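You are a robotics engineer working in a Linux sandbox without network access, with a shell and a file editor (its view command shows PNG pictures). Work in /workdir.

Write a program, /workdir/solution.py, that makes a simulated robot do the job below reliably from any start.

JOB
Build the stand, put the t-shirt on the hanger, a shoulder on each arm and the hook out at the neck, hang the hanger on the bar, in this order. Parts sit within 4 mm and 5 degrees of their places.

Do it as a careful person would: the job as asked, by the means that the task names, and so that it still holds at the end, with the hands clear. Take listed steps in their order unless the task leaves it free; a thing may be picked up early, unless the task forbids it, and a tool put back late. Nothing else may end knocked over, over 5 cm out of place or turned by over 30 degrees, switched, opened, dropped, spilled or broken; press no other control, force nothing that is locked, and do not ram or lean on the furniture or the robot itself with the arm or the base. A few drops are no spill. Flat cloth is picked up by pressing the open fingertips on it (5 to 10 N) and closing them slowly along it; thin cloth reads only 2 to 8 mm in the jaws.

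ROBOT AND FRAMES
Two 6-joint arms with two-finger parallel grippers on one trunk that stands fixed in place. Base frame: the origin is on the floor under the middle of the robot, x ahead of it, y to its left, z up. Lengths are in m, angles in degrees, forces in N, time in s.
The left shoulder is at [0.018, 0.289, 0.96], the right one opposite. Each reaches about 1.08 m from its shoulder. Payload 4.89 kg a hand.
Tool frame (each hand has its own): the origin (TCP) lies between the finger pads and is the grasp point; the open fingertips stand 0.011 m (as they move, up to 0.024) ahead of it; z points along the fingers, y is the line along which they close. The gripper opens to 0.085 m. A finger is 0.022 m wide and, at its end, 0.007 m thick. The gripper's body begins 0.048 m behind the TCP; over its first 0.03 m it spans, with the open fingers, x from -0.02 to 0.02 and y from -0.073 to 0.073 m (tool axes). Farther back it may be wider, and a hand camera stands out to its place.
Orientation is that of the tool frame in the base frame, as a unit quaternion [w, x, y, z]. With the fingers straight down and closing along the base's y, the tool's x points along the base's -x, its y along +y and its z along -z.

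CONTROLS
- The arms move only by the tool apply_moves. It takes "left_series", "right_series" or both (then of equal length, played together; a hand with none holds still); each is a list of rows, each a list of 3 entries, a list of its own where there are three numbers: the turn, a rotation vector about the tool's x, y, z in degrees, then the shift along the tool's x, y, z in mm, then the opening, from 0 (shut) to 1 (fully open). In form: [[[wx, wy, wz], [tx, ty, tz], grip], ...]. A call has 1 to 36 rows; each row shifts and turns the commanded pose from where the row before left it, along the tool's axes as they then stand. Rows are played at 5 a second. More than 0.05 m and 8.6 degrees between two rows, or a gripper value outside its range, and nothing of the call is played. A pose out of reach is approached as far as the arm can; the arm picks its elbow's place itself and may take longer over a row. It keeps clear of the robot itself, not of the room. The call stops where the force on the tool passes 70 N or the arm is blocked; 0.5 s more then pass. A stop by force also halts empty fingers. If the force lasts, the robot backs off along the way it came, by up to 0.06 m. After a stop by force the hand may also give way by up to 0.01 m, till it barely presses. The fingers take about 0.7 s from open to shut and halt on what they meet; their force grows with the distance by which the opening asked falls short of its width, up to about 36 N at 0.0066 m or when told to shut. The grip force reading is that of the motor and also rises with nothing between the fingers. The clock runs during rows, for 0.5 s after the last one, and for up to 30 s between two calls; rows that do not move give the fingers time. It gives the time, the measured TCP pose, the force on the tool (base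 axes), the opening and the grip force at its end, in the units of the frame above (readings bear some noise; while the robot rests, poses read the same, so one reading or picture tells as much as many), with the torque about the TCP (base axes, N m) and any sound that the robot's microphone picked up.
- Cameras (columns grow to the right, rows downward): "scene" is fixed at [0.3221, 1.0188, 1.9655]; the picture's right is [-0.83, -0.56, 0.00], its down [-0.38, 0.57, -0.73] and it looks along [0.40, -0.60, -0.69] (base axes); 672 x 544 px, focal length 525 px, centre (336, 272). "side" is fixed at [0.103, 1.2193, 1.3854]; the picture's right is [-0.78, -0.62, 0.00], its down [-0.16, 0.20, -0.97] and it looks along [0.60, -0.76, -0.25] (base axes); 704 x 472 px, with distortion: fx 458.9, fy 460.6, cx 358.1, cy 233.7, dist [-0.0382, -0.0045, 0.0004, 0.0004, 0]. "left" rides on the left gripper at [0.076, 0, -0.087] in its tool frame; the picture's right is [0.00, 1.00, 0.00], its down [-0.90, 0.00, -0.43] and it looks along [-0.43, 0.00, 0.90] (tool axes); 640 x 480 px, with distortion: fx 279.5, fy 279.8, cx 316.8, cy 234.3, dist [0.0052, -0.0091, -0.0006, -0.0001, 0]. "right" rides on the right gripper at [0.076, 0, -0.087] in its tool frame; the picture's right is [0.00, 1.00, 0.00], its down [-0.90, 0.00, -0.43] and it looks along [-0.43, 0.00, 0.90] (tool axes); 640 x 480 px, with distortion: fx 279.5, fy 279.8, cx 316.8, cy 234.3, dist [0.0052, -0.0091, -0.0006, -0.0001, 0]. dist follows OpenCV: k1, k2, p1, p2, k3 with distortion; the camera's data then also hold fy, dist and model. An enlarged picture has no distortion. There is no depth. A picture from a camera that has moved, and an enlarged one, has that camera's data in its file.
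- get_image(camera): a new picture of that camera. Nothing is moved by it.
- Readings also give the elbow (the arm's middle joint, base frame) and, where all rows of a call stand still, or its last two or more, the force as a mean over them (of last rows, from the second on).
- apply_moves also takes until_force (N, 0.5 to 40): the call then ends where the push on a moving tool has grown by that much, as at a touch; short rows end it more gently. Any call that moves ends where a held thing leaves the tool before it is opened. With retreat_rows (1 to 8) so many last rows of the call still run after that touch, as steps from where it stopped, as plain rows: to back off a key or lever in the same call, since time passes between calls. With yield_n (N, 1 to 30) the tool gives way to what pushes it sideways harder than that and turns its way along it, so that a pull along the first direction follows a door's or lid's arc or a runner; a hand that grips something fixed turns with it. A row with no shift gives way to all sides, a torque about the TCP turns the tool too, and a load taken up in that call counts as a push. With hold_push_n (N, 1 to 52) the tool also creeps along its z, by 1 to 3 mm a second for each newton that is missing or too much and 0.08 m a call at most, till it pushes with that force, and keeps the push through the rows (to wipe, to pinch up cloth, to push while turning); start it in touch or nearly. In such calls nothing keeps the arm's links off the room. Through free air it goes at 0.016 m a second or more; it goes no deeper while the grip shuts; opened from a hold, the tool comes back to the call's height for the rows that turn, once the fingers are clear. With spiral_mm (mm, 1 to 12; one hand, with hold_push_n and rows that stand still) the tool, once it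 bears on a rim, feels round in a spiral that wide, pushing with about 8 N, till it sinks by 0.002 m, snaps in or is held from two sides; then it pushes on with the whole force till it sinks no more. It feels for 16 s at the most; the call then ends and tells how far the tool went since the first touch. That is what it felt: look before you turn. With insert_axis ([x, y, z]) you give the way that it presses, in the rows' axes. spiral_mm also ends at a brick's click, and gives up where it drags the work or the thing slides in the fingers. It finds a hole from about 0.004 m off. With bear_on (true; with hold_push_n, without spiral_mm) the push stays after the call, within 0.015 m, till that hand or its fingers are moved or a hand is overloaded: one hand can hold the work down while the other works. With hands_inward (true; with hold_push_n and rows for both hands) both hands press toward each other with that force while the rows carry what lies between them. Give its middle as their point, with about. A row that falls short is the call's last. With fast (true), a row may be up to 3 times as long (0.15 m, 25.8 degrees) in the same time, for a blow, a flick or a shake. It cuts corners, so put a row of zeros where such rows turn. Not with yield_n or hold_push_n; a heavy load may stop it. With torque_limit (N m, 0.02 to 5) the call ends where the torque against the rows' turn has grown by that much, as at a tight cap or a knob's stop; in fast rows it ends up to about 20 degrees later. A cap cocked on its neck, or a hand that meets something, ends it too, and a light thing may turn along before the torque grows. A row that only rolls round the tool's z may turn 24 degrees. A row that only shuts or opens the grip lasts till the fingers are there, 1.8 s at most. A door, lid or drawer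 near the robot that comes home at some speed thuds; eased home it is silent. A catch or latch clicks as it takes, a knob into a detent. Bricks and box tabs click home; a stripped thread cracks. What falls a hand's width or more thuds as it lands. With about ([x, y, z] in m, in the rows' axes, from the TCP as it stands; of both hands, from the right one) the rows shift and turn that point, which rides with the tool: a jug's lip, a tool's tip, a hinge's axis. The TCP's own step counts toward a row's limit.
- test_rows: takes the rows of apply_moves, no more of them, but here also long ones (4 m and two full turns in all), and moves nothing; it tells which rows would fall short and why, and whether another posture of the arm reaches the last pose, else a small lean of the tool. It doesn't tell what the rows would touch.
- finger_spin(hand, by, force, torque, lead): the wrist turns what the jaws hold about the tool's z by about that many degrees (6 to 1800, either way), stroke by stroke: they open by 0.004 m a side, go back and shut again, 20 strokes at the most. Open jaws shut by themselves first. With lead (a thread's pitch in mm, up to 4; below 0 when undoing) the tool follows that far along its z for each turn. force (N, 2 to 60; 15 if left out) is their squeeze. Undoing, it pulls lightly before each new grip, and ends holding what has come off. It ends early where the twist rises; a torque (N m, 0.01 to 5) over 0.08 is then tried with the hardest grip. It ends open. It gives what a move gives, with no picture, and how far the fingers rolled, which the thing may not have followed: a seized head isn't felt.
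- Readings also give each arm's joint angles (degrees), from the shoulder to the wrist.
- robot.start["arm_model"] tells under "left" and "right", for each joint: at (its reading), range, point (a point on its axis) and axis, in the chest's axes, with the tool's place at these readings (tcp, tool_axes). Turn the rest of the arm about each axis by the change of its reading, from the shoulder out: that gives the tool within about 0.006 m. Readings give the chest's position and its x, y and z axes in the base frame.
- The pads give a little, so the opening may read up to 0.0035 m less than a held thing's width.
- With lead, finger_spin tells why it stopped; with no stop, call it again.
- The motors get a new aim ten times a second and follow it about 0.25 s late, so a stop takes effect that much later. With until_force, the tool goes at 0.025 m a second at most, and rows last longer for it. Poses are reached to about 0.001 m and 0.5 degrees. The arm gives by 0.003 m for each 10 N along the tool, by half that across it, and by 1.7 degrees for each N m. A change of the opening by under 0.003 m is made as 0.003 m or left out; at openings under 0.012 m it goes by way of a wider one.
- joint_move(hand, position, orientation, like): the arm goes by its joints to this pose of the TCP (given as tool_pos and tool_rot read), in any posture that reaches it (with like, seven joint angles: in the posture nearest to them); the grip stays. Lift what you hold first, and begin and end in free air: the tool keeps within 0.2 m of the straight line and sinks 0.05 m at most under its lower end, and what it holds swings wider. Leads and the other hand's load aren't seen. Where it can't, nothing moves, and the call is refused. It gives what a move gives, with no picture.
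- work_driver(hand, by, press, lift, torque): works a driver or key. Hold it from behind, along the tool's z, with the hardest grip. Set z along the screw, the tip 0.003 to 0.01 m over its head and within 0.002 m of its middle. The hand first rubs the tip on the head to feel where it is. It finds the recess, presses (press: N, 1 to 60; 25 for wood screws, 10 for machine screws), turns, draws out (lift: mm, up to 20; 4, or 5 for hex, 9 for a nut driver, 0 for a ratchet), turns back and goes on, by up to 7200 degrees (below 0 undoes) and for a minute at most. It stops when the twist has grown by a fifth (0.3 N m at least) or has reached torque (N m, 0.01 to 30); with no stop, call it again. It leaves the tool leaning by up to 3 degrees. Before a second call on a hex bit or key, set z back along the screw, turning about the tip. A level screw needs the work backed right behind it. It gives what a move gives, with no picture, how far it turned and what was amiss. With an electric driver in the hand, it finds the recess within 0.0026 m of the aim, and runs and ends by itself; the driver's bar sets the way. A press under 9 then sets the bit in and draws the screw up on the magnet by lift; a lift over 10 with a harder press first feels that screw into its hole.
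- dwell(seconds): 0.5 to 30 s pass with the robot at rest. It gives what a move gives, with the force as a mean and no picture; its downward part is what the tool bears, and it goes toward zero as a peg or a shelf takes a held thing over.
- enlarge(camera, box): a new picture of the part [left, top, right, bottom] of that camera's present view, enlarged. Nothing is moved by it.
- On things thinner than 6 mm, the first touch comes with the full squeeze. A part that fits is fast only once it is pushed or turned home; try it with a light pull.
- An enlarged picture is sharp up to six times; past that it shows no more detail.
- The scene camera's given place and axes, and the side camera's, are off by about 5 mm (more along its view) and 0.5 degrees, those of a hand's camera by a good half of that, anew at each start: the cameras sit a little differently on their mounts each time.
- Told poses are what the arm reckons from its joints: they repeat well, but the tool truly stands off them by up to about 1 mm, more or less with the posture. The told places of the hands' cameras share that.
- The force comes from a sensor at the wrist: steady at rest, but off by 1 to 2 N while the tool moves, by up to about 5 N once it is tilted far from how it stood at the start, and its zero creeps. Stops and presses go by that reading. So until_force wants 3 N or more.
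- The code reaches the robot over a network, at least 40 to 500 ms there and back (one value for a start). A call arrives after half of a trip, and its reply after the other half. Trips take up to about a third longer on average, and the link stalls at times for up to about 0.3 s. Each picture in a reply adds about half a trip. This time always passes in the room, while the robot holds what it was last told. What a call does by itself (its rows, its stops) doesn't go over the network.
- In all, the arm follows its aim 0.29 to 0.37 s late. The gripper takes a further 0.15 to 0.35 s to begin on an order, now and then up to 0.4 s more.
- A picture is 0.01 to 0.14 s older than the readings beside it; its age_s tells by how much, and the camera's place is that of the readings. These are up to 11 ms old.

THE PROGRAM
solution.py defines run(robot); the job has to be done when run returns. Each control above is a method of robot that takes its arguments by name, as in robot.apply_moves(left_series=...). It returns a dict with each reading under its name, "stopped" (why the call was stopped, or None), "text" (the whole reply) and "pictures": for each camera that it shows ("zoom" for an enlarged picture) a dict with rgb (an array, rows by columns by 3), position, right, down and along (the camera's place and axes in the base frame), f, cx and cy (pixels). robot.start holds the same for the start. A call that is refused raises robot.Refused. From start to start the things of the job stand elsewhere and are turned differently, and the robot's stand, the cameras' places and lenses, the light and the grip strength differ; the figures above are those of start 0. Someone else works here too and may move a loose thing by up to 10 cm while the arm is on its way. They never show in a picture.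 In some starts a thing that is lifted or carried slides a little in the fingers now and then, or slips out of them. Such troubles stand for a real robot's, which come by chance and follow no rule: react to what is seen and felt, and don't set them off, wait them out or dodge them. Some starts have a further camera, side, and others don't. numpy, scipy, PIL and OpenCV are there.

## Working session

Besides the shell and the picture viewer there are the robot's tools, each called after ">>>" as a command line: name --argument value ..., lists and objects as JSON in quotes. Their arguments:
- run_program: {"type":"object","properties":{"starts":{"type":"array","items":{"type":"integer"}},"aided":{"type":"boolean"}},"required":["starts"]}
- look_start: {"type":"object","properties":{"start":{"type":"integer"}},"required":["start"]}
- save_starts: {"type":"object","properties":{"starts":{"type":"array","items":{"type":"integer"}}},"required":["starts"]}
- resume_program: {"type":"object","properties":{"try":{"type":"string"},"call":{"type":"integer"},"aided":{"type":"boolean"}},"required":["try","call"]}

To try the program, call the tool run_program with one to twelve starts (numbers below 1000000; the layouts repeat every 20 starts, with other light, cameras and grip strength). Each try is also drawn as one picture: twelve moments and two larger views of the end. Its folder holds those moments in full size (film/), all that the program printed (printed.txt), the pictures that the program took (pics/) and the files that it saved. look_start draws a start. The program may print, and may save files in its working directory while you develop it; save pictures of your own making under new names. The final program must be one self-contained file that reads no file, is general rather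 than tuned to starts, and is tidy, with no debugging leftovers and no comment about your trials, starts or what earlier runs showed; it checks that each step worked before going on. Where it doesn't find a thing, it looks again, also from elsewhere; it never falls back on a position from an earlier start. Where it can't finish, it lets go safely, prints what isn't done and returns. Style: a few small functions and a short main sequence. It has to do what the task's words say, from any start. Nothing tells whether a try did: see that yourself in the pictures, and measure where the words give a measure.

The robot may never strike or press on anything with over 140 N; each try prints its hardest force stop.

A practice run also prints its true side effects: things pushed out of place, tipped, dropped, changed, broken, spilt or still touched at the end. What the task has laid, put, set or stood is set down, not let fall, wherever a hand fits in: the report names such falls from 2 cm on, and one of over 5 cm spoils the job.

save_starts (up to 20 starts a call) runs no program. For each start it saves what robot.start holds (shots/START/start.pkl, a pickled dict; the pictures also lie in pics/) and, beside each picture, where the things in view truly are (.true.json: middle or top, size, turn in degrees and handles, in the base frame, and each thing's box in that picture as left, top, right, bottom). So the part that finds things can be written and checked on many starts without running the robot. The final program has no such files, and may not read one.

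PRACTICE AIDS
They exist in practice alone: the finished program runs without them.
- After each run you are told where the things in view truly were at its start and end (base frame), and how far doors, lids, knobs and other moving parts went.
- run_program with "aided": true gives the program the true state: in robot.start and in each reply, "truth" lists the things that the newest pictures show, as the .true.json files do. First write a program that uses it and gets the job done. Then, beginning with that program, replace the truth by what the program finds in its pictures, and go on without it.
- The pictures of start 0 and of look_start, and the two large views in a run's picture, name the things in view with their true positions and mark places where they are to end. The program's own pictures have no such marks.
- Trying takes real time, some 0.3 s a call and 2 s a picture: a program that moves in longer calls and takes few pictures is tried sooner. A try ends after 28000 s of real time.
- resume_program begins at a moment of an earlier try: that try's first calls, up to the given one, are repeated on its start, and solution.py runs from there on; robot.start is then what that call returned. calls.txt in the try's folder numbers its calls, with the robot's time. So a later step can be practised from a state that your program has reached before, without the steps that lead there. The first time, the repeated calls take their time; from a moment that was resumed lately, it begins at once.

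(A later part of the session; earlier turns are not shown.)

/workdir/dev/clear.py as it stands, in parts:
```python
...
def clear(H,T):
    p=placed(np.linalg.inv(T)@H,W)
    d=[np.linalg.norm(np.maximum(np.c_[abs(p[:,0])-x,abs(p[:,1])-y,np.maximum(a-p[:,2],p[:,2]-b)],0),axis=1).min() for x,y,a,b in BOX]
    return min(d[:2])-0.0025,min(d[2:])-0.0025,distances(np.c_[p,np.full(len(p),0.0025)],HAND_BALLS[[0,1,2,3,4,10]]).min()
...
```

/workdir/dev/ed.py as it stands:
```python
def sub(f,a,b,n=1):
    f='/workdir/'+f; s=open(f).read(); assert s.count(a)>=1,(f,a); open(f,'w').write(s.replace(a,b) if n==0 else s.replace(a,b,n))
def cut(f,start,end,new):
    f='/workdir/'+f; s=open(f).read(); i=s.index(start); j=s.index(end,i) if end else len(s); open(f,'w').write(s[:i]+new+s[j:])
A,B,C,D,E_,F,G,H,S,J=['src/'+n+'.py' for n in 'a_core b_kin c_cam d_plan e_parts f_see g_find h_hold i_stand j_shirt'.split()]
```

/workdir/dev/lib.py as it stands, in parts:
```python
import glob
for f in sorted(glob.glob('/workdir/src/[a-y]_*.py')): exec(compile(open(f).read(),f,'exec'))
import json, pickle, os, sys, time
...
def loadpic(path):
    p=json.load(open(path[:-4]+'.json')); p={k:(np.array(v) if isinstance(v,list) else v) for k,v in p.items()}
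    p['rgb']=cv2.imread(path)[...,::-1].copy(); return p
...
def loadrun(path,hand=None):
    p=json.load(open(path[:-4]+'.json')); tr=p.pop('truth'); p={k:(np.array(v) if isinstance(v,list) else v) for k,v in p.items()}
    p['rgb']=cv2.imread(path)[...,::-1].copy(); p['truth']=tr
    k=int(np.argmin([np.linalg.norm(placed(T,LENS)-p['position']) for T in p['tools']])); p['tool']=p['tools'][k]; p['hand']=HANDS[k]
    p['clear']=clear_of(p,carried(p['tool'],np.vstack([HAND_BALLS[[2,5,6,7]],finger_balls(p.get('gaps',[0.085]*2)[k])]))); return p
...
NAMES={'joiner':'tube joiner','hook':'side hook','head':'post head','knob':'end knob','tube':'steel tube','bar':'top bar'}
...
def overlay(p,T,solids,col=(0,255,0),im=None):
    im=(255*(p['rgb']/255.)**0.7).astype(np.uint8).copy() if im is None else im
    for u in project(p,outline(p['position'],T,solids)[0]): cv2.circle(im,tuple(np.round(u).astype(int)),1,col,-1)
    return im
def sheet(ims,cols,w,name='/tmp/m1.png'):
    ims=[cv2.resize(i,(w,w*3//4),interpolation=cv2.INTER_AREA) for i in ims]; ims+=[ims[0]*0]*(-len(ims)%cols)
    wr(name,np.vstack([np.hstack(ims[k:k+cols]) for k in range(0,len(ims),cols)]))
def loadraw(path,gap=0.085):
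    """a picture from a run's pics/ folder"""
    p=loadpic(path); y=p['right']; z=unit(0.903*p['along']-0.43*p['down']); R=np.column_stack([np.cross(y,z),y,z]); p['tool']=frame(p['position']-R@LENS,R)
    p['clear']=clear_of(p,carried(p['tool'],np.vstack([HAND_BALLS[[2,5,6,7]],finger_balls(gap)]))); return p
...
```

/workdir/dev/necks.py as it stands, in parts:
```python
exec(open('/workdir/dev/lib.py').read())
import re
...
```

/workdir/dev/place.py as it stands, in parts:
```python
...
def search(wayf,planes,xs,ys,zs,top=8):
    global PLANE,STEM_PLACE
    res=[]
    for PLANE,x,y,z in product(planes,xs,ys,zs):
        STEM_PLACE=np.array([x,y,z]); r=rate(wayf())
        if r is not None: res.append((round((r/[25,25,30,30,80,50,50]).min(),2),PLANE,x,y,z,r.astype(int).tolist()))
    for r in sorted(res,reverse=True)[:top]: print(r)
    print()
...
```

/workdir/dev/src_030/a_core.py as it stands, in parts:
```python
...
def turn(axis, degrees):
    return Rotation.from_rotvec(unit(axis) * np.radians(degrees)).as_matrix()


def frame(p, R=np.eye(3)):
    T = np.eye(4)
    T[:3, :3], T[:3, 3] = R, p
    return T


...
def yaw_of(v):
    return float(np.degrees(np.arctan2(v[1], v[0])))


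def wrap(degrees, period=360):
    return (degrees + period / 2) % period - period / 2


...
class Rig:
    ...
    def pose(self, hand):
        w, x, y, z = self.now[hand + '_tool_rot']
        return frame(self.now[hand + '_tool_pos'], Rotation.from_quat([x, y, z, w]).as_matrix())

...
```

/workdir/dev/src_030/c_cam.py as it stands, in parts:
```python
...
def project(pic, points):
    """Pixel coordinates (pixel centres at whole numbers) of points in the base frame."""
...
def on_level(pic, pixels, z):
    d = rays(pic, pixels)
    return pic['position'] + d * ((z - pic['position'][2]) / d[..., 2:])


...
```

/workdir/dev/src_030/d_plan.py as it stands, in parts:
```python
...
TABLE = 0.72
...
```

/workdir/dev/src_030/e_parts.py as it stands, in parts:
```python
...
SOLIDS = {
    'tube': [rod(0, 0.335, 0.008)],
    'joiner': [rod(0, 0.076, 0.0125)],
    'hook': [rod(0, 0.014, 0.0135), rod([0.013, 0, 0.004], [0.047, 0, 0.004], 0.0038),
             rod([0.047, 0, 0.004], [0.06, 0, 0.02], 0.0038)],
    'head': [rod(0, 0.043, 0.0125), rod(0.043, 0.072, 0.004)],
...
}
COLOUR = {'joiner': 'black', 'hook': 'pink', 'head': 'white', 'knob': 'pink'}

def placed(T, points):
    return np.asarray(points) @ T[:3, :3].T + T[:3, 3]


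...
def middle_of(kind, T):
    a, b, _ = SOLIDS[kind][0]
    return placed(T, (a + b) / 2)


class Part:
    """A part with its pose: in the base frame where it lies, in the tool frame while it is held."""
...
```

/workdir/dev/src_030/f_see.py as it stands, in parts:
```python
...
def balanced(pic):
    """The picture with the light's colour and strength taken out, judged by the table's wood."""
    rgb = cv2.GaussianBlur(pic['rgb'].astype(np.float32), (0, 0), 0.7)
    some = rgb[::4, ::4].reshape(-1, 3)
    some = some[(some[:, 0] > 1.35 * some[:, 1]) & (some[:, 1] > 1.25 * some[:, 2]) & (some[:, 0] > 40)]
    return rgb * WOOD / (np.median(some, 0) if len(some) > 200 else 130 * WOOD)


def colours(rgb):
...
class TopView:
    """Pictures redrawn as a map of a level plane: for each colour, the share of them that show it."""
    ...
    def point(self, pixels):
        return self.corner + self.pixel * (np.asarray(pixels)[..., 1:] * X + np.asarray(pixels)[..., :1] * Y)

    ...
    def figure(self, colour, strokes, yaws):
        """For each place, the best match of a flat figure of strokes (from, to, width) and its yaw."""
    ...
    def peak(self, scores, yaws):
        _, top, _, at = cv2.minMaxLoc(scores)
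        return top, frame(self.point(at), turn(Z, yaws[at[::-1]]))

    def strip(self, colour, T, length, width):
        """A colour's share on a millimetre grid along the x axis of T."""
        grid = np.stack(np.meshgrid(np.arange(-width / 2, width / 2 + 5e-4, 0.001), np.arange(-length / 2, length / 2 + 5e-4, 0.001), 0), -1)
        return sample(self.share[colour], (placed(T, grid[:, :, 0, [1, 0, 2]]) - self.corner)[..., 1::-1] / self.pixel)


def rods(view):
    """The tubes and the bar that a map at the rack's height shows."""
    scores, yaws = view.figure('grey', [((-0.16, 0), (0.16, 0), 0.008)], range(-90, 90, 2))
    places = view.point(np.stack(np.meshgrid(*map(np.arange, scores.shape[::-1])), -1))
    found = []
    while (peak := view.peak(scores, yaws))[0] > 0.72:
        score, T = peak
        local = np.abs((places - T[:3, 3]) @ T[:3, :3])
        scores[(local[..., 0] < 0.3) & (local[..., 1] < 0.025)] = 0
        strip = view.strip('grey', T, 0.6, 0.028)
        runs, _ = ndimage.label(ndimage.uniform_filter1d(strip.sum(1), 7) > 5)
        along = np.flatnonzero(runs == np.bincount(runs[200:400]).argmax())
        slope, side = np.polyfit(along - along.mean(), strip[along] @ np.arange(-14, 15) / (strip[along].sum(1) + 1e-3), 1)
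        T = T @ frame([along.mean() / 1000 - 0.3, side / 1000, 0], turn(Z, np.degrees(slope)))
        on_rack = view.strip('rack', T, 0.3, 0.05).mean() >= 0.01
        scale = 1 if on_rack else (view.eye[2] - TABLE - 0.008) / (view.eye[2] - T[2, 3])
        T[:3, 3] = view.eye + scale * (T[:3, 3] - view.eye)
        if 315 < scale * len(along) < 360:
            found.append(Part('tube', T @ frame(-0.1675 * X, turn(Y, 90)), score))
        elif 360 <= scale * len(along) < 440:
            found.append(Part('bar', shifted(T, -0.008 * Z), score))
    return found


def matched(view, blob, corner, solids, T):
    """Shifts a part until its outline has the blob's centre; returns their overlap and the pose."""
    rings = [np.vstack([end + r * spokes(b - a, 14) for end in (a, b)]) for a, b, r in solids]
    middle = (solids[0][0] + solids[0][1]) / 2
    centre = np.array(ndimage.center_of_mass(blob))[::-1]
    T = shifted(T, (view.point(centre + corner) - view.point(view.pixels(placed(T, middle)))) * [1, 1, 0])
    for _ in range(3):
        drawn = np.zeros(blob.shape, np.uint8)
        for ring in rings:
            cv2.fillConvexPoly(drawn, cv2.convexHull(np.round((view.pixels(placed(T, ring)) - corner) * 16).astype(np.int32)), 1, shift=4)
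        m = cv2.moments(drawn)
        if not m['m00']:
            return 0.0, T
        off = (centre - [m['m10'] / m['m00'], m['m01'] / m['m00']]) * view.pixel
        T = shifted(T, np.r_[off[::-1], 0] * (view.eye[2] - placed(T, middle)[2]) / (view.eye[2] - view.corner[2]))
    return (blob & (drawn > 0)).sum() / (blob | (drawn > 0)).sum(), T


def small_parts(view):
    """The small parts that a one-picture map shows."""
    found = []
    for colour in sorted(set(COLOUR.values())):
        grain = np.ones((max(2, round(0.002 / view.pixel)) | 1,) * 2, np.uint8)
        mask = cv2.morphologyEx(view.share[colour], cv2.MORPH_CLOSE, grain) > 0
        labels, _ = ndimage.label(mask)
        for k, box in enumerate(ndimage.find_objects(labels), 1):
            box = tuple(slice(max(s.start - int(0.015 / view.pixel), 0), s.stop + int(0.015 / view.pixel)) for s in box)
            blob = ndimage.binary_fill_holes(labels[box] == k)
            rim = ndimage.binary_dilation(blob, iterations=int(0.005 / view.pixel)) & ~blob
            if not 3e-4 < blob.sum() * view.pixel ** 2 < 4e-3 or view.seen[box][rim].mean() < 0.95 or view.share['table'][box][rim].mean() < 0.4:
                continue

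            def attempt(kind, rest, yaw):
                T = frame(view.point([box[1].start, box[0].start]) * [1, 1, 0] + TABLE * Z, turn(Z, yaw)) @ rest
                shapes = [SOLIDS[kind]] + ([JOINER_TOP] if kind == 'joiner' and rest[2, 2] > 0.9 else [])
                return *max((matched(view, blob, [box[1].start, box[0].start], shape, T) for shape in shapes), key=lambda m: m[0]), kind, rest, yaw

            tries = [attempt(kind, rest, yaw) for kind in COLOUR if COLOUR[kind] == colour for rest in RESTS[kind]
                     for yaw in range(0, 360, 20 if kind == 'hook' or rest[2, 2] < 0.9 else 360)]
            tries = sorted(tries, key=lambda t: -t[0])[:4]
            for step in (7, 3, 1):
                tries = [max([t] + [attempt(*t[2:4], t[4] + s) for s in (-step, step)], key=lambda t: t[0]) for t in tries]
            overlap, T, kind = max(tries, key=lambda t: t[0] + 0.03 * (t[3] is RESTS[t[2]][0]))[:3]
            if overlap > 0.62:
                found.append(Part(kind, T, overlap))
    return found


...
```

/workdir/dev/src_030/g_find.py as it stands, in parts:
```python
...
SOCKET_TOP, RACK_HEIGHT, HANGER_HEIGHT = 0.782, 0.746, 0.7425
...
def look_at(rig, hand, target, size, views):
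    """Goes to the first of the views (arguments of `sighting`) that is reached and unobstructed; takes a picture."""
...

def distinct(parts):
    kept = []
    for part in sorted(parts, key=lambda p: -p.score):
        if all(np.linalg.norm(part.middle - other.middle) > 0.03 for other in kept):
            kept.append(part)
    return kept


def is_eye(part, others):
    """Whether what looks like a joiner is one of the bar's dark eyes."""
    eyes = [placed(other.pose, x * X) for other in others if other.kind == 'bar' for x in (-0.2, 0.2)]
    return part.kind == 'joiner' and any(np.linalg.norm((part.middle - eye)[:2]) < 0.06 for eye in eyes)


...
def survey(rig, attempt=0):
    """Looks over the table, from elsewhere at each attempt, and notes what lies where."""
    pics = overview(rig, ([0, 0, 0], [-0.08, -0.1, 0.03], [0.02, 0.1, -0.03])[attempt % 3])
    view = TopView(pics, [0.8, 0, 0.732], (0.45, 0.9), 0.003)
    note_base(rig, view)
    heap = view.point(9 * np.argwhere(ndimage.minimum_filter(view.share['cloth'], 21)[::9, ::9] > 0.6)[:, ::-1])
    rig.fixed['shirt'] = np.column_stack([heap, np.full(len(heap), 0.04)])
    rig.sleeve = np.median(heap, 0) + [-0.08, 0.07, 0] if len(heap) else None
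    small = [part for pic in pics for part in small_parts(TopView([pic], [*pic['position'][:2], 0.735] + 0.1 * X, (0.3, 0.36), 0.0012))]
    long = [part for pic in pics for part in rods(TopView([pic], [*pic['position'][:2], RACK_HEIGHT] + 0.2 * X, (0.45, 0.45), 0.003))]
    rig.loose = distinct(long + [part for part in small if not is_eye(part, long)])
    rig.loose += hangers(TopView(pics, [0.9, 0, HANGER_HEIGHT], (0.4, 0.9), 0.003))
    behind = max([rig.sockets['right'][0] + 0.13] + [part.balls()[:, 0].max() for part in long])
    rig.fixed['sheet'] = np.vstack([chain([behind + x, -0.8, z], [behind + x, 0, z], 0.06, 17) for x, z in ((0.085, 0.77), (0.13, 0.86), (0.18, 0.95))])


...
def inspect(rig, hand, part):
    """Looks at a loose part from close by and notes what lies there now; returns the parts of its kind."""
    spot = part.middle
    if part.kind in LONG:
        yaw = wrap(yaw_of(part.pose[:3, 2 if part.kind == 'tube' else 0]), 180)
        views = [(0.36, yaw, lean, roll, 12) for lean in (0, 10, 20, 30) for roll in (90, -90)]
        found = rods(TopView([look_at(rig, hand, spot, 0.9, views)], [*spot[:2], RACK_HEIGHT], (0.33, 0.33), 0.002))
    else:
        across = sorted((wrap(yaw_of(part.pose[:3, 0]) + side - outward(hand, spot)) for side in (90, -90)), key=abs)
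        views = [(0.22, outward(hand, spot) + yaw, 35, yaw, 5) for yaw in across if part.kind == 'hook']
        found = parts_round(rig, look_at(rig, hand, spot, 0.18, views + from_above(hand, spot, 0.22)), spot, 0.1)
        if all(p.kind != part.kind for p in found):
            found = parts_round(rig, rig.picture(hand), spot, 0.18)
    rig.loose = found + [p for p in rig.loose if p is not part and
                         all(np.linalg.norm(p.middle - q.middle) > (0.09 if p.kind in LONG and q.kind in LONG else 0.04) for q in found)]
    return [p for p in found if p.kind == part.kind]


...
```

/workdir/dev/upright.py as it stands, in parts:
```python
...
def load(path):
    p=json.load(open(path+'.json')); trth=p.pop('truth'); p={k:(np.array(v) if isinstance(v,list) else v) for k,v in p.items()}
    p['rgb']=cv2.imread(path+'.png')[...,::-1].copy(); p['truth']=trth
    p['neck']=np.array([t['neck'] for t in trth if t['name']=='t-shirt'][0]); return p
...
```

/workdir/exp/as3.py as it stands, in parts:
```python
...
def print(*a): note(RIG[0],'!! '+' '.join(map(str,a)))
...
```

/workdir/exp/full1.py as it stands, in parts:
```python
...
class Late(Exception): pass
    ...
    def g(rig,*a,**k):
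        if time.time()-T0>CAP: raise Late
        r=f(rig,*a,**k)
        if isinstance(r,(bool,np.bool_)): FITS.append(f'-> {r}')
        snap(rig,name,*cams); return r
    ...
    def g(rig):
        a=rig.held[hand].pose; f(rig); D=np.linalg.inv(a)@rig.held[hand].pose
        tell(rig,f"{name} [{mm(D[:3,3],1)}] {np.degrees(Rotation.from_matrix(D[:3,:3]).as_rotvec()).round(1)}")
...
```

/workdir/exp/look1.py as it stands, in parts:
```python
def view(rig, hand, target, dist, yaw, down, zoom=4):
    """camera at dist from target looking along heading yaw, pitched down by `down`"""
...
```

View /tmp/m1.png

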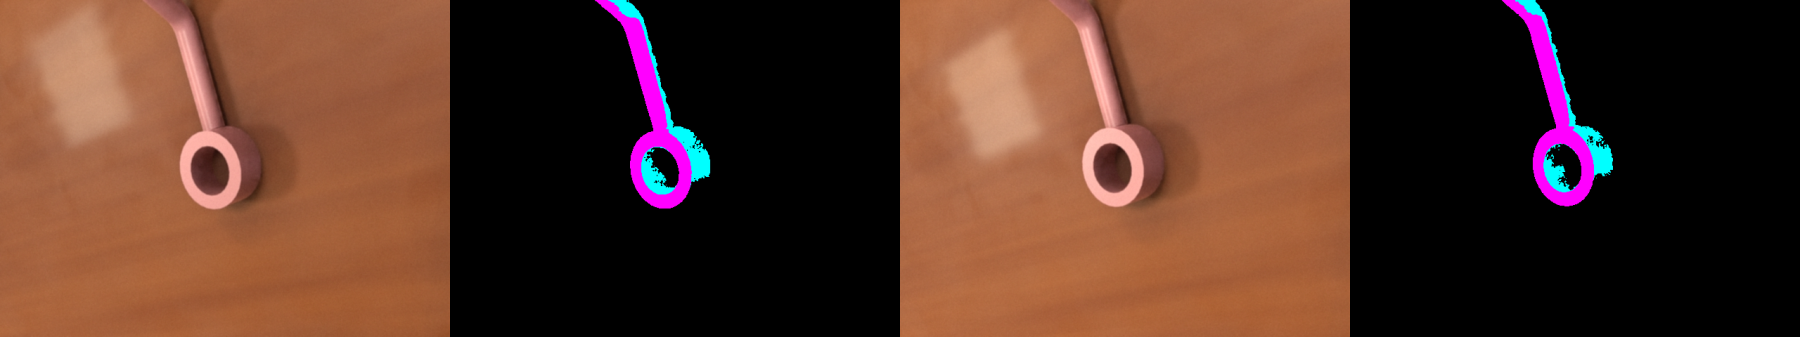

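```bash
cd /workdir && cat dev/ed.py; cat > dev/percept.py <<'E'
"""rods and small parts on the saved pictures of runs, against the start's truth"""
import sys
src=sys.argv[1]
exec(open('/workdir/dev/lib.py').read().replace('/workdir/src/',f'/workdir/{src}/'))
MID={'joiner':[0,0,.038],'hook':[.025,0,.0115],'head':[0,0,.036],'knob':[0,0,.016],'tube':[0,0,.1675],'bar':[0,0,.008]}
def things(n):
    return list({(x['name'],tuple(x['centre'])):x for f in glob.glob(f'/workdir/shots/{n%20}/pics/*.true.json') for x in json.load(open(f))['things']}.values())
def err(p,th):
    c=placed(p.pose,MID[p.kind]); t=min((t for t in th if t['name']==NAMES[p.kind]),key=lambda t:np.linalg.norm(c-t['centre'])); return (c-t['centre'])*1000,t
mode=sys.argv[2]
for d in [d for a in sys.argv[3:] for d in sorted(glob.glob(f'/workdir/runs/{a}'))]:
    n=int(d.split('start')[1]); th=things(n); out=[]
    if mode=='over':
        fs=sorted(f for f in glob.glob(d+'/pics/*.png') if ('left' in f or 'right' in f) and '000_' not in f)[:4]
        ps=distinct([q for f in fs for pic in [loadraw(f)] for q in rods(TopView([pic], [*pic['position'][:2], RACK_HEIGHT] + 0.2 * X, (0.45, 0.45), 0.003))])
        out=[f"{p.kind[0]}{e[0]:.0f},{e[1]:.0f}" for p in sorted(ps,key=lambda p:-p.middle[1]) for e in [err(p,th)[0]]]
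    else:
        for f in sorted(glob.glob(d+'/pics/*zoom.json')):
            j=json.load(open(f)); pos=np.array(j['position'])
            if mode=='long' and j['f']<400 and j['along'][2]<-0.7 and pos[1]<-0.1 and pos[2]<1.2:
                p=loadraw(f[:-5]+'.png'); spot=on_level(p,[320,175],RACK_HEIGHT)
                ps=rods(TopView([p],spot,(0.33,0.33),0.002)); out.append('('+' '.join(f"{p.kind[0]}{e[0]:.0f},{e[1]:.0f}"+('!' if abs(e[2])>5 else '') for p in sorted(ps,key=lambda p:-p.middle[1]) for e in [err(p,th)[0]])+')')
            if mode=='small' and 700<j['f']<900 and pos[2]<1.0:
                p=loadpic(f[:-5]+'.png'); p['clear']=np.ones(p['rgb'].shape[:2],np.float32); spot=on_level(p,np.array(p['rgb'].shape[1::-1])/2,0.735)
                ps=[q for q in small_parts(TopView([p],spot,(0.1,0.1),0.0005)) if q.kind in('hook','knob')]
                out+=[f"{q.kind[0]}{q.score*100:.0f}:{np.linalg.norm(e):.0f},{wrap(yaw_of(q.pose[:3,0] if q.kind=='hook' else -q.pose[:3,2])-t['yaw']):.0f}" for q in ps for e,t in [err(q,th)]]
    print(n,' '.join(out))
E
(python3 dev/percept.py src over '030_*' > /tmp/a.txt & python3 dev/percept.py src long '030_start30[0-3]' '030_start308' '030_start311' >/tmp/b.txt; wait; cat /tmp/a.txt /tmp/b.txt)
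```

```text
def sub(f,a,b,n=1):
    f='/workdir/'+f; s=open(f).read(); assert s.count(a)>=1,(f,a); open(f,'w').write(s.replace(a,b) if n==0 else s.replace(a,b,n))
def cut(f,start,end,new):
    f='/workdir/'+f; s=open(f).read(); i=s.index(start); j=s.index(end,i) if end else len(s); open(f,'w').write(s[:i]+new+s[j:])
A,B,C,D,E_,F,G,H,S,J=['src/'+n+'.py' for n in 'a_core b_kin c_cam d_plan e_parts f_see g_find h_hold i_stand j_shirt'.split()]
300 t-3,-6 t1,-5 t4,-3 t4,-3 b-5,-6 t-29,-57
301 t3,-13 t-42,-45
302 t9,0 t10,-1 t-0,-5 t9,-5 b9,-6
303 t6,-14 t2,3 t2,3 b-24,9
304 t2,6 t2,6 t2,6 b-6,3 t-36,-68
305 t-2,-1 t-3,-1 t-2,-0 t-2,-1 b-16,3
306 t1,5 t3,3 t3,3 t2,3 b-6,3
307 t5,-1 t4,-1 t4,-2 t5,-2
308 t-2,3 t-2,4 t-2,3 t-2,3 b1,4
309 t3,-4 t-3,-7 t3,-9 t2,-10
310 t2,3 t2,3 t-1,7 t2,7 b1,-11
311 t0,1 t-1,-0 t0,-0 t-0,-1 b-25,1
300 (t-2,-4 t-3,-4 t-3,-5 t-4,-4) (t-3,-3 t-4,-4 t-4,-4 b-14,-7) (t-4,-3 t-4,-3 b-13,-6) (t-4,-2 b-14,-5) (b-14,-5)
301 (t-5,1 t-5,1 t-6,-0 t-6,-1) (t-5,2 t-6,1 t-5,-0 b-17,3) (b-326,91! t-5,2 t-5,0 b-17,3) (b-330,58! t-6,1 b-16,4) (b-331,25! b-18,5)
302 (t1,-1 t1,-2 t1,-2 t1,-3) (t2,-0 t1,-1 t2,-1 b-11,-3) (t1,-0 t1,-0 b-12,-2) (t1,0 b-11,-2) (b-11,-0)
303 (t3,-2 t4,-1 t3,-2 t3,-1 b-9,0) (t5,-1 t4,-2 t4,-3 t3,-4) (t4,-0 t4,-1 t4,-0 b-9,1) (t3,-1 t3,-1 b-9,1) (t3,-1 b-9,1) (b-9,1)
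308 (t3,4 t3,4 t3,3 t4,3) (t2,5 t3,4 t3,4 b-8,6) (t3,4 t3,4 b-9,6) (t2,4 b-8,6) (b-8,6)
311 (t1,-0 t2,-1 t2,-1 t2,-2) (t1,-1 t1,-1 t2,-1) (t1,-0 t1,-0) (t2,0) () () () () () () () () () () () () () () () () () () () () () () () () () () () () () () () ()
```

```bash
cd /workdir && python3 - <<'E'
exec(open('dev/ed.py').read())
cut(F,'def rods(view):','def matched','''def rod_along(view, T, scale):
    """(misfit in mm, kind, pose of its middle) of the tube or bar that best matches what lies along the x axis of T."""
    grey, black = (view.strip(colour, T, 0.6, 0.028) for colour in ('grey', 'black'))
    eye = black.sum(1) > 16
    steel = (ndimage.uniform_filter1d(grey.sum(1), 7) > 5) & ~eye
    along, matches = np.arange(-300, 301), []
    for kind, half, beyond in (('tube', 167, ~steel & ~eye), ('bar', 187, eye)):
        body, ends = abs(along) * scale < half, abs(abs(along) * scale - half - 13) < 12
        misfit = np.convolve(~steel * 1, body, 'same') + np.convolve(~beyond * 1, ends, 'same')
        least = misfit[200:401].min()
        matches.append((least, kind, np.flatnonzero(misfit[200:401] <= least + 3).mean() - 100))
    misfit, kind, middle = min(matches)
    weights = steel & (abs(along - middle) < 160) & (grey.sum(1) < 23)
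    slope, side = np.polyfit(along - middle, grey @ np.arange(-14, 15) / (grey.sum(1) + 1e-3), 1, w=weights + 1e-3)
    return misfit, kind, T @ frame([middle / 1000, side / 1000, 0], turn(Z, np.degrees(slope)))


def rods(view):
    """The tubes and the bar that a map at the rack's height shows."""
    scores, yaws = view.figure('grey', [((-0.16, 0), (0.16, 0), 0.008)], range(-90, 90, 2))
    places = view.point(np.stack(np.meshgrid(*map(np.arange, scores.shape[::-1])), -1))
    found = []
    while (peak := view.peak(scores, yaws))[0] > 0.72:
        T = peak[1]
        local = np.abs((places - T[:3, 3]) @ T[:3, :3])
        scores[(local[..., 0] < 0.3) & (local[..., 1] < 0.025)] = 0
        on_rack = view.strip('rack', T, 0.3, 0.05).mean() >= 0.01
        scale = 1 if on_rack else (view.eye[2] - TABLE - 0.008) / (view.eye[2] - T[2, 3])
        misfit, kind, T = rod_along(view, T, scale)
        T[:3, 3] = view.eye + scale * (T[:3, 3] - view.eye)
        if misfit < 40:
            found.append(Part(kind, T @ (frame(-0.1675 * X, turn(Y, 90)) if kind == 'tube' else frame(-0.008 * Z)), 1 - misfit / 100))
    return found


''')
E
(python3 dev/percept.py src over '030_*' '029_*' '026_start11*' > /tmp/a.txt & python3 dev/percept.py src long '030_start3*' | cut -c1-230 >/tmp/b.txt; wait; cat /tmp/a.txt /tmp/b.txt)
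```

```text
300 t-3,-6 t1,-5 t4,-3 t4,-3 b4,-4 t-24,-56
301 t3,-8 t-32,-47
302 t9,0 t10,-1 t-8,-18 t-0,-5 t10,-2 b9,-3
303 t2,2 t2,4 t2,3 t2,3 b0,3
304 t1,4 t2,6 t2,6 t2,6 b2,5 t-36,-68
305 t-2,-1 t-3,-1 t-2,-0 t-2,-1 b-2,0
306 t1,5 t3,3 t3,3 t2,3 b3,3
307 t5,-1 t4,-1 t4,-2 t5,-2
308 t-2,3 t-2,4 t-2,3 t-2,3 b0,3
309 t3,-4 t3,-4 t4,-5 t3,-5
310 t2,3 t2,3 t1,4 t2,7 b2,4
311 t0,1 t-1,-0 t2,1 t2,-1 b-1,-1
200 t6,1 t5,2 t7,3 t7,3 b7,3 t-30,-52
201 t-349,662 t-349,366 t3,-2 t-10,1 t-37,-37
204 t3,4 t4,5 t5,4 b5,4 t-28,-74
206 t7,2 t9,0 t9,-0 t9,-1 b6,-6
207 t5,-0 t5,-0 t4,-0 t4,-1 b4,-1
209 t8,4 t9,4 t9,3 t9,3
213 t-3,-0 t-3,-1 t-2,-0 t-2,-1 t-65,-25 b-3,-0
214 t2,4 t7,1 t5,-0 t1,3 b2,4
215 t0,-2 t-2,-5 t-2,-1 t-2,-2 t-64,-24
217 t8,6 t8,6 t7,6 t9,3 b7,5
219 t-0,1 t1,0 t3,-0 t2,-0 b3,0
228 t6,5 t6,5 t5,4 t5,3 b6,3
11 t2,5 t2,1 t4,4 t6,3 b5,-1
300 (t-2,-4 t-3,-4 t-3,-5 t-4,-4) (t-3,-3 t-4,-4 t-4,-4 b-4,-4) (t-4,-3 t-4,-3 b-3,-3) (t-4,-2 b-3,-2) (b-4,-2)
301 (t-5,1 t-5,1 t-6,-0 t-6,-1) (t-5,2 t-6,1 t-5,-0 b-6,1) (t-333,49! t-5,2 t-5,0 b-6,1) (t-337,16! t-6,1 b-5,2) (t-338,-17! b-6,3)
302 (t1,-1 t1,-2 t1,-2 t1,-3) (t2,-0 t1,-1 t2,-1 b1,-2) (t1,-0 t1,-0 b2,-1) (t1,0 b4,-1) (b3,0)
303 (t3,-2 t4,-1 t3,-2 t3,-1 b3,-2) (t5,-1 t4,-2 t4,-3 t3,-4 t49,-54) (t4,-0 t4,-1 t4,-0 b4,-1) (t3,-1 t3,-1 b3,-1) (t3,-1 b3,-1) (b3,-1)
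304 (t3,2 t3,2 t2,2 t2,1 b3,1) (t4,2 t3,1 t3,2 t3,1) (t3,2 t2,2 t2,1 b3,2) (t2,3 t2,3 b3,2) (t2,4 b3,4) (b2,4)
305 (t-2,4 t-1,3 t-2,4 t-2,3) (t-2,3 t-1,4 t-3,3 b-2,4) (t-2,4 t-3,4 t-333,2! b-2,5) () () (t-1,4 t-2,4 t-333,3! b-3,5) (t-3,3 t-337,-32! b-2,5) (b-3,4 t-336,-74!)
306 (t3,1 t4,-0 t5,-1 t5,-1) (t4,-0 t5,-1 t4,-1 b5,-1) (t5,-0 t4,-1 b5,-1) (t4,-0 b5,-0) (b5,0)
307 (t-2,-1 t-1,-1 t-3,-2 t-2,-3) (t-2,-2 t-3,-2 t-2,-3 b-1,-3) (t2,1 t2,0 b3,0) (t1,0 b3,1) (b3,1)
308 (t3,4 t3,4 t3,3 t4,3) (t2,5 t3,4 t3,4 b4,4) (t3,4 t3,4 b3,4) (t2,4 b3,5) (b3,5)
309 (t-2,1 t-2,1 t-2,-0 t-3,-0) (t-2,2 t-2,1 t-3,1 b-3,0) (t-2,2 t-2,2 b-2,1) (t-2,3 b-2,2) (b-2,3)
310 (t3,-1 t3,-0 t2,0 t2,1) (t4,-0 t2,0 t2,1 b3,1) (t3,1 t2,2 b3,2) (t3,1 b3,2) (b2,1)
311 (t2,-1 t4,-1 t5,-1 t6,-2 b7,-3) (t3,-1 t3,-1 t4,-1 b1,-1) (t3,-0 t4,-0 b1,-1) (t4,0 b1,-0) (b2,-0) (b2,-0) (b2,-0) (b2,-0) (b2,-1) (b2,-1) (b2,-1) (b2,-1) (b2,-1) (b1,-1) (b2,-0) (b2,-0) (t-30,-38) (t-29,-38) (b1,-1) (b1,-1) (
```

```bash
cd /workdir && python3 - <<'E'
exec(open('dev/ed.py').read())
sub(F,"grey, black = (view.strip(colour, T, 0.6, 0.028) for colour in ('grey', 'black'))","grey, black, table = (view.strip(colour, T, 0.6, 0.028) for colour in ('grey', 'black', 'table'))")
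sub(F,"('tube', 167, ~steel & ~eye)","('tube', 167, ~steel & (table.sum(1) > 14))")
sub(E_,"COLOUR = {'joiner': 'black', 'hook': 'pink', 'head': 'white', 'knob': 'pink'}","KINDS = {'black': ['joiner'], 'white': ['head'], 'pink': ['hook', 'knob'], 'purple': ['hook', 'knob']}")
sub(F,"    for colour in sorted(set(COLOUR.values())):","    for colour, kinds in KINDS.items():")
sub(F,"for kind in COLOUR if COLOUR[kind] == colour for rest","for kind in kinds for rest")
sub(F,"""view.share['table'][box][rim].mean() < 0.4:
                continue
""","""view.share['table'][box][rim].mean() < 0.4:
                continue
            if colour == 'purple' and view.share['pink'][box][blob].mean() < 0.3:
                continue
""")
cut(G,"def distinct","def is_eye","")
sub(F,"def small_parts(view):",'''def distinct(parts):
    kept = []
    for part in sorted(parts, key=lambda p: -p.score):
        if all(np.linalg.norm(part.middle - other.middle) > 0.03 for other in kept):
            kept.append(part)
    return kept


def small_parts(view):''')
sub(F,"""                found.append(Part(kind, T, overlap))
    return found""","""                found.append(Part(kind, T, overlap))
    return distinct(found)""")
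sub(G,"look_at(rig, hand, spot, 0.18, views","look_at(rig, hand, spot, 0.24, views")
sub(G,"ndimage.minimum_filter(view.share['cloth'], 21)[::9, ::9] > 0.6","ndimage.uniform_filter(view.share['purple'], 21)[::9, ::9] > 0.9")
E
(python3 dev/percept.py src over '030_*' > /tmp/a.txt;  python3 dev/percept.py src long '030_start30[135]' '030_start311' | cut -c1-400 >>/tmp/a.txt; python3 dev/percept.py dev/src_030 small '030_start3*' >>/tmp/a.txt ) & python3 dev/percept.py src small '030_start3*' >/tmp/b.txt; wait; cat /tmp/a.txt; echo new; cat /tmp/b.txt
```

```text
300 t-3,-6 t1,-5 t4,-3 t4,-3 b4,-4
301 t3,-8
302 t9,0 t10,-1 t9,-1 t10,-2 b9,-3
303 t2,2 t2,4 t2,3 t2,3 b0,3
304 t1,4 t2,6 t2,6 t2,6 b2,5
305 t-2,-1 t-3,-1 t-2,-0 t-2,-1 b-2,0
306 t1,5 t3,3 t3,3 t3,3 b3,3
307 t5,-1 t4,-1 t4,-2 t5,-2
308 t-2,3 t-2,4 t-2,3 t-2,3 b0,3
309 t3,-4 t3,-4 t4,-5 t3,-5
310 t2,3 t2,3 t1,4 t2,7 b2,4
311 t0,1 t1,1 t2,1 t2,-1 b-1,-1
301 (t-5,1 t-5,1 t-6,-0 t-6,-1) (t-5,2 t-6,1 t-5,-0 b-6,1) (t-5,2 t-5,0 b-6,1) (t-6,1 b-5,2) (b-6,3)
303 (t3,-2 t4,-1 t3,-2 t3,-1 b3,-2) (t5,-1 t4,-2 t4,-3 t3,-4) (t4,-0 t4,-1 t4,-0 b4,-1) (t3,-1 t3,-1 b3,-1) (t3,-1 b3,-1) (b3,-1)
305 (t-2,4 t-1,3 t-2,4 t-2,3) (t-2,3 t-1,4 t-3,3 b-2,4) (t-2,4 t-3,4 b-2,5) () () (t-1,4 t-2,4 b-3,5) (t-3,3 b-2,5) (b-3,4)
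311 (t2,-1 t4,-1 t5,-1 t6,-2 b7,-3) (t3,-1 t3,-1 t4,-1 b1,-1) (t3,-0 t4,-0 b1,-1) (t4,0 b1,-0) (b2,-0) (b2,-0) (b2,-0) (b2,-0) (b2,-1) (b2,-1) (b2,-1) (b2,-1) (b2,-1) (b1,-1) (b2,-0) (b2,-0) () () (b1,-1) (b1,-1) () () (b2,-0) (b2,-0) (b1,-1) (b2,-1) (b2,-1) (b2,-1) (b2,-1) (b2,-1) (b2,-1) (b2,-1) (b2,-1) (b2,-1) (b1,-1) (b2,-1)
300 h92:4,0 k91:4,1 k91:5,-3 k91:4,0
301 h67:116,-146 k92:2,-1 k93:4,0
302 h82:6,3 k92:4,1 k92:3,-0
303 h72:7,-3 h77:4,3 k93:3,-1 k91:4,1
304 h73:219,138 h81:3,-3 k93:1,0 k94:4,-1
305 h87:2,0 k95:2,4 k92:2,-2 k90:2,-1
306 k91:4,2 k93:2,0
307 k95:2,0 h98:1,0 h91:2,1 k93:1,-2 k91:1,-3
308 h82:2,0
309 h73:1,-3 h74:3,-3 k85:4,2 k88:3,0 k91:3,-2
310 h76:4,-1 h84:4,1 k89:4,4 k93:2,0 k91:4,3 k85:4,4
311 k89:2,-1 h74:3,3
new
300 h94:4,0 k93:4,1 k92:5,-2 k91:4,0
301 h88:113,-148 k92:2,-1 k93:4,0
302 h89:5,1 k92:4,1 k92:3,-0
303 h89:5,-1 h90:3,1 k93:3,-1 k91:4,1
304 h83:220,139 h90:2,-1 k93:1,0 k94:4,-1
305 h95:1,1 k95:2,0 k92:2,-2 k91:2,-2
306 k86:11,-179 k91:4,-1 k93:2,0
307 k95:2,-1 h98:1,0 h96:2,0 k93:1,-2 k91:1,-3
308 h95:3,0
309 h75:2,-3 h93:2,-1 k94:3,1 k88:3,0 k91:3,-2
310 h92:4,-0 h93:3,0 k93:3,3 k95:2,0 k91:4,-1 k85:4,4
311 k93:2,-1 h93:2,0
```

```bash
cd /workdir && python3 - <<'E'
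exec(open('dev/lib.py').read())
ims=[]; LOG=[]
_m=matched
def matched(view,blob,corner,solids,T):
    r=_m(view,blob,corner,solids,T)
    if solids is SOLIDS['knob']: LOG.append((tuple(corner),int(blob.sum()),r[0],r[1]))
    return r
for n in range(300,312):
  out=[]
  for f in sorted(glob.glob(f'runs/030_start{n}/pics/*zoom.json')):
    j=json.load(open(f))
    if 700<j['f']<900 and j['position'][2]<1.0:
        LOG.clear()
        p=loadpic(f[:-5]+'.png'); p['clear']=np.ones(p['rgb'].shape[:2],np.float32); spot=on_level(p,np.array(p['rgb'].shape[1::-1])/2,0.735)
        for q in small_parts(TopView([p],spot,(0.1,0.1),0.0005)):
            if q.kind=='knob':
                fl=max(s for c,a,s,T in LOG if np.linalg.norm(middle_of('knob',T)-q.middle)<0.03 and T[:3,2]@q.pose[:3,2]<0.5)
                out.append(f'{q.score*100:.0f}/{fl*100:.0f}')
                if n in(306,309,310):
                    u,v=project(p,q.middle).astype(int); pad=lambda im:np.pad(im,((120,120),(120,120),(0,0)))[v+30:v+210,u:u+240]
                    c=colours(balanced(p)); ims+=[pad(overlay(p,q.pose,SOLIDS['knob'])),pad(np.dstack([c['pink'],c['cloth'],c['purple']]).astype(np.uint8)*255)]
  print(n,*out)
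sheet(ims,8,200)
E
```

```text
300 93/86 92/86 91/87
301 92/86 93/87
302 92/87 92/86
303 93/87 91/85
304 93/86 94/84
305 95/88 92/86 91/86
306 86/85 91/86 93/86
307 95/86 93/87 91/86
308
309 94/85 88/86 91/86
310 93/87 95/85 91/86 85/82
311 93/84
```

View /tmp/m1.png

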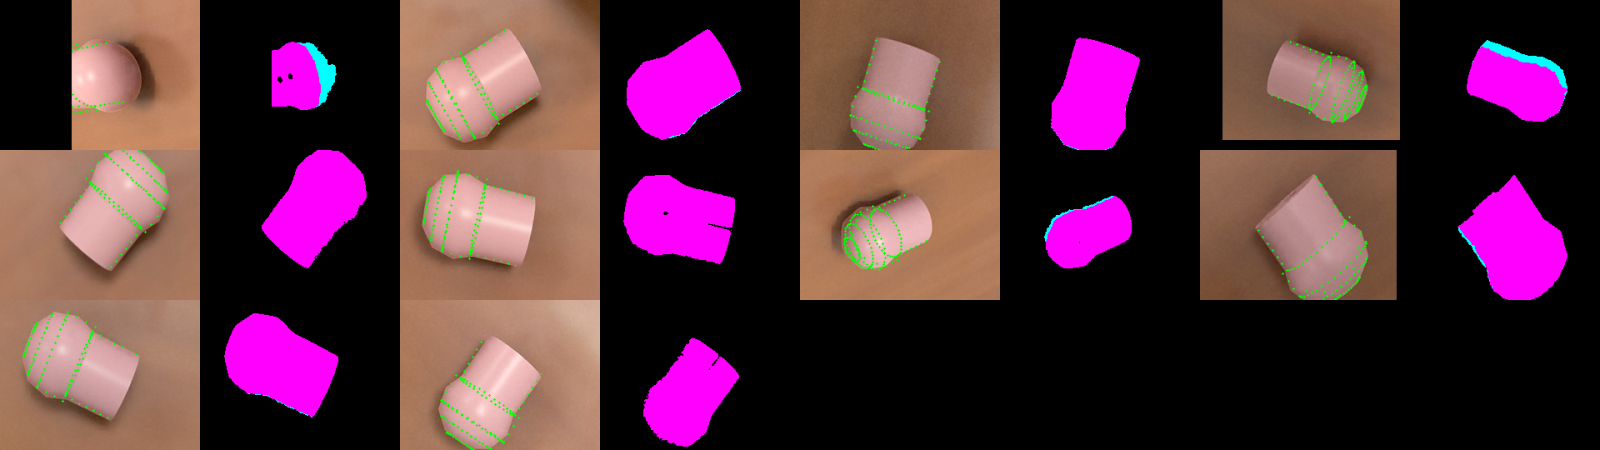

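```bash
cd /workdir && for n in 300 303 309; do echo "== $n"; grep -B3 -A4 'does not go in' runs/030_start$n/log.txt | cut -c13-150; done; echo; grep -h pecks runs/030_start*/log.txt | sed 's/.*pecks //; s/ dT.*//' | awk -F, '{c[NF]++} END{for(k in c) print k,c[k]}' | sort | tr '\n' ';'
```

```text
== 300
387.8] pick right hook 0.91 err [-1,-1,-0] y-121 t2 gap 0.0266 
420.4]   mouth [4.1,1.4,-3.2] end [0.1,-0.5,0.1] 1.9deg #53:65 50 64 56 75 75 75 75
457.0]   pecks 3.1,3.0,2.8,2.9,3.0,2.9,3.0 
458.4] !! the part does not go in; trying again 
466.6]   mouth [0.7,0.4,-1.6] end [-0.3,1.0,-0.4] 0.4deg #61:62 65 62 72 77 80 77 85
479.1]   pecks -11.1 
500.5] == left hook [-1,-0,2] y86 t4 home z 1.1069 F [-3.2 -4.5  2.4]
517.0] pick left hook 0.94 err [-1,-0,-0] y107 t2 gap 0.0266 
== 303
731.1] pick left knob 0.93 err [0,-1,-0] y-164 t85 gap 0.0248 home z 1.4155 F [-2.8 -0.6  0.7]
744.6]   mouth [0.5,0.8,-0.8] end [5.7,-3.4,1.9] 1.4deg #107:76 73 75 76 87 60 84 69
777.8]   pecks 3.9,4.0,4.1,3.9,4.1,3.7,3.8 
779.1] !! the part does not go in; trying again 
786.8]   mouth [-0.1,-0.5,-0.1] end [-4.4,1.7,-1.9] 2.0deg #115:70 69 76 74 85 64 89 73
797.9]   pecks -6.5 
802.5]    stop stopped in row 20 (left hand): the force on the tool changed by as much as was asked; the commanded pose now l ['heard: sna
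823.0] pick right knob 0.92 err [-1,1,-0] y-118 t85 gap 0.0248 home z 1.4325 F [-2.7 -1.   3.5]
== 309
369.4] pick right hook 0.73 err [0,2,-0] y11 t2 gap 0.0269 
396.0]   mouth [2.9,1.7,-0.5] end [1.2,-0.7,0.7] 1.6deg #55:65 45 66 50 75 82 75 85
433.1]   pecks 0.5,0.6,0.1,0.3,0.3,0.5,0.3 
434.4] !! the part does not go in; trying again 
441.3]   mouth [0.3,0.5,-0.5] end [0.7,0.6,-0.1] 0.7deg #63:63 57 64 67 78 83 79 85
452.0]   pecks -10.2 
473.4] == left hook [1,-2,3] y92 t6 home z 1.1085 F [ 2.6 -0.9 -0.8]
489.9] pick left hook 0.75 err [-1,-3,-0] y-156 t2 gap 0.0269 

774.6] pick left knob 0.89 err [-2,1,-0] y-77 t85 gap 0.0248 home z 1.4167 F [ 2.  -0.5 -0.2]
786.8]   mouth [-0.8,-0.4,1.0] end [4.7,-1.9,1.7] 2.3deg #109:72 67 73 74 92 63 92 70
820.9]   pecks 3.4,3.3,3.4,3.2,3.6,3.2,3.4 
822.3] !! the part does not go in; trying again 
829.8]   mouth [-1.0,1.2,0.9] end [-3.9,1.6,-2.8] 0.8deg #117:75 65 78 72 92 59 94 68
840.3]   pecks -5.5 
845.5]    stop stopped in row 23 (left hand): the force on the tool changed by as much as was asked; the commanded pose now l ['heard: sna
869.7] pick right knob 0.91 err [-0,-1,-0] y98 t85 gap 0.0248 home z 1.4327 F [ 1.3 -1.5  3.6]

1 150;2 2;3 4;4 1;5 1;6 2;7 4;
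```

```bash
cd /workdir && cat > dev/shirtlog.py <<'E'
import sys,re,glob
for d in sorted(glob.glob(f'/workdir/runs/{sys.argv[1]}')):
    out=[]; on=False
    for l in open(d+'/log.txt'):
        on|='build_stand' in l
        if not on: continue
        m=l.split('] ',1)[1].strip(); w=m.split(); g=lambda p:(re.search(p,m) or [0,''])[1]
        if w[0]=='sleeve': out.append('sl'+g(r'err (\S+)').replace('[None]',''))
        elif w[0]=='hoist_sleeve': out.append('H'+w[2][4:])
        elif w[0]=='neck': out.append('n'+(g(r'az (\S+)') or '?')+g(r'(\([-0-9]+)'))
        elif w[0]=='pinch_collar': out.append('P'+w[3][4:]+g(r'neckR (\S+)').replace('[None]',''))
        elif w[0]=='measure_hanger': out.append('mh'+','.join(g(r'\] \[(.*?)\]').split()[::2]))
        elif w[0]=='lead': out.append(f"{w[1]}:{float(w[3]):.0f}" + ('x' if float(w[5])<0.0005 else ''))
        elif w[0] in('thread','lift_shirt'): out.append(w[0][0].upper()+g(r'neckH (\S+)')+g('-> (F)'))
        elif w[0]=='off': out.append(f"o{float(w[1])*1000:.0f}"+('' if w[3]=='None' else f"/{float(w[3])*1000:.0f}"))
        elif w[0]=='rail': out.append(f"r{w[2]}"+g(r'true (\[[-0-9.]+)'))
        elif w[0] in('!!','stop'): out.append(m[:70])
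        elif w[0].startswith('put_'): out.append(w[0])
    print(d[-3:],l[1:6],' '.join(out))
E
python3 dev/shirtlog.py '030_*' | sed 's/ r-\?[0-9][^ ]*//g'
```

```text
300 21:15 sl[-1,-3,-1] H22 n-68(-73 P14[-18,0,17] mh4.1,-0.5 10/10:19 11/11:2 T[159,22,-56] 2/2:0 3/3:3 1/1:1 L[88,-41,-56] o46/56 o20/20 o12/8 !! the job is done
301 21:18 sl[1,1,0] H2 n-79(-78 P17[-25,0,6] mh9.5,0.4 10/10:18 11/11:4 T[150,26,-49] 2/2:1 3/3:4 1/1:1 L[66,-45,-78] o28/35 o12/11 !! the job is done
302 21:25 sl[2,-2,-1] H2 n?(-113 n-60(-63 P15[-33,-2,7] mh5.,-4.9 10/10:18 11/11:3 T[136,20,-48] 2/2:0 3/3:2 1/1:1 L[48,-48,-76] o32/38 o24/24 o8/3 stop None ['heard: thud'] !! the job is done
303 21:28 sl[2,-2,-1] H25 n?(-25 n?(28 n-73(-73 P19[-31,2,8] mh0.7,-6.1 10/10:20 11/11:4 T[149,24,-54] 2/2:1 3/3:1 1/1:1 L[75,-34,-67] o40/49 o22/24 o10/7 !! the job is done
304 21:22 sl[-0,0,0] H16 n-72(-70 P16[-30,-2,10] mh-1.7,-1.8 10/10:17 11/11:1 T[147,20,-54] 2/2:1 3/3:4 1/1:1 L[65,-39,-82] o36/44 o24/25 o12/9 !! the job is done
305 20:29 
306 21:21 sl[0,-1,0] H2 n-109(-113 P2[-30,1,3] mh1.9,-4.9 10/10:21 11/11:5 T[149,24,-51] 2/2:1 3/3:3 1/1:2 L[-11,-14,-61] o-2/-9 !! the job is done
307 21:18 sl[1,-2,-1] H2 n-99(-101 P2[-33,-1,1] mh4.2,-4.7 10/10:21 11/11:4 T[137,24,-47] 2/2:1 3/3:5 1/1:3 L[55,-20,-65] o34/33 o20/20 o12/12 !! the job is done
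308 20:26 
309 21:21 sl[-0,-1,0] H17 n-105(-105 P17[-28,0,4] mh5.3,-3.4 10/10:23 11/11:4 T[151,27,-49] 2/2:0 3/3:2 1/1:1 L[53,-37,-82] o22/29 o20/20 o12/10 !! the job is done
310 21:19 sl[2,-1,-1] H19 n-101(-90 P15[-33,-1,9] mh5.3,-4.6 10/10:19 11/11:6 T[142,24,-55] 2/2:0 3/3:3 1/1:2 L[67,-23,-68] o40/51 o20/19 o12/10 !! the job is done
311 20:34 
```

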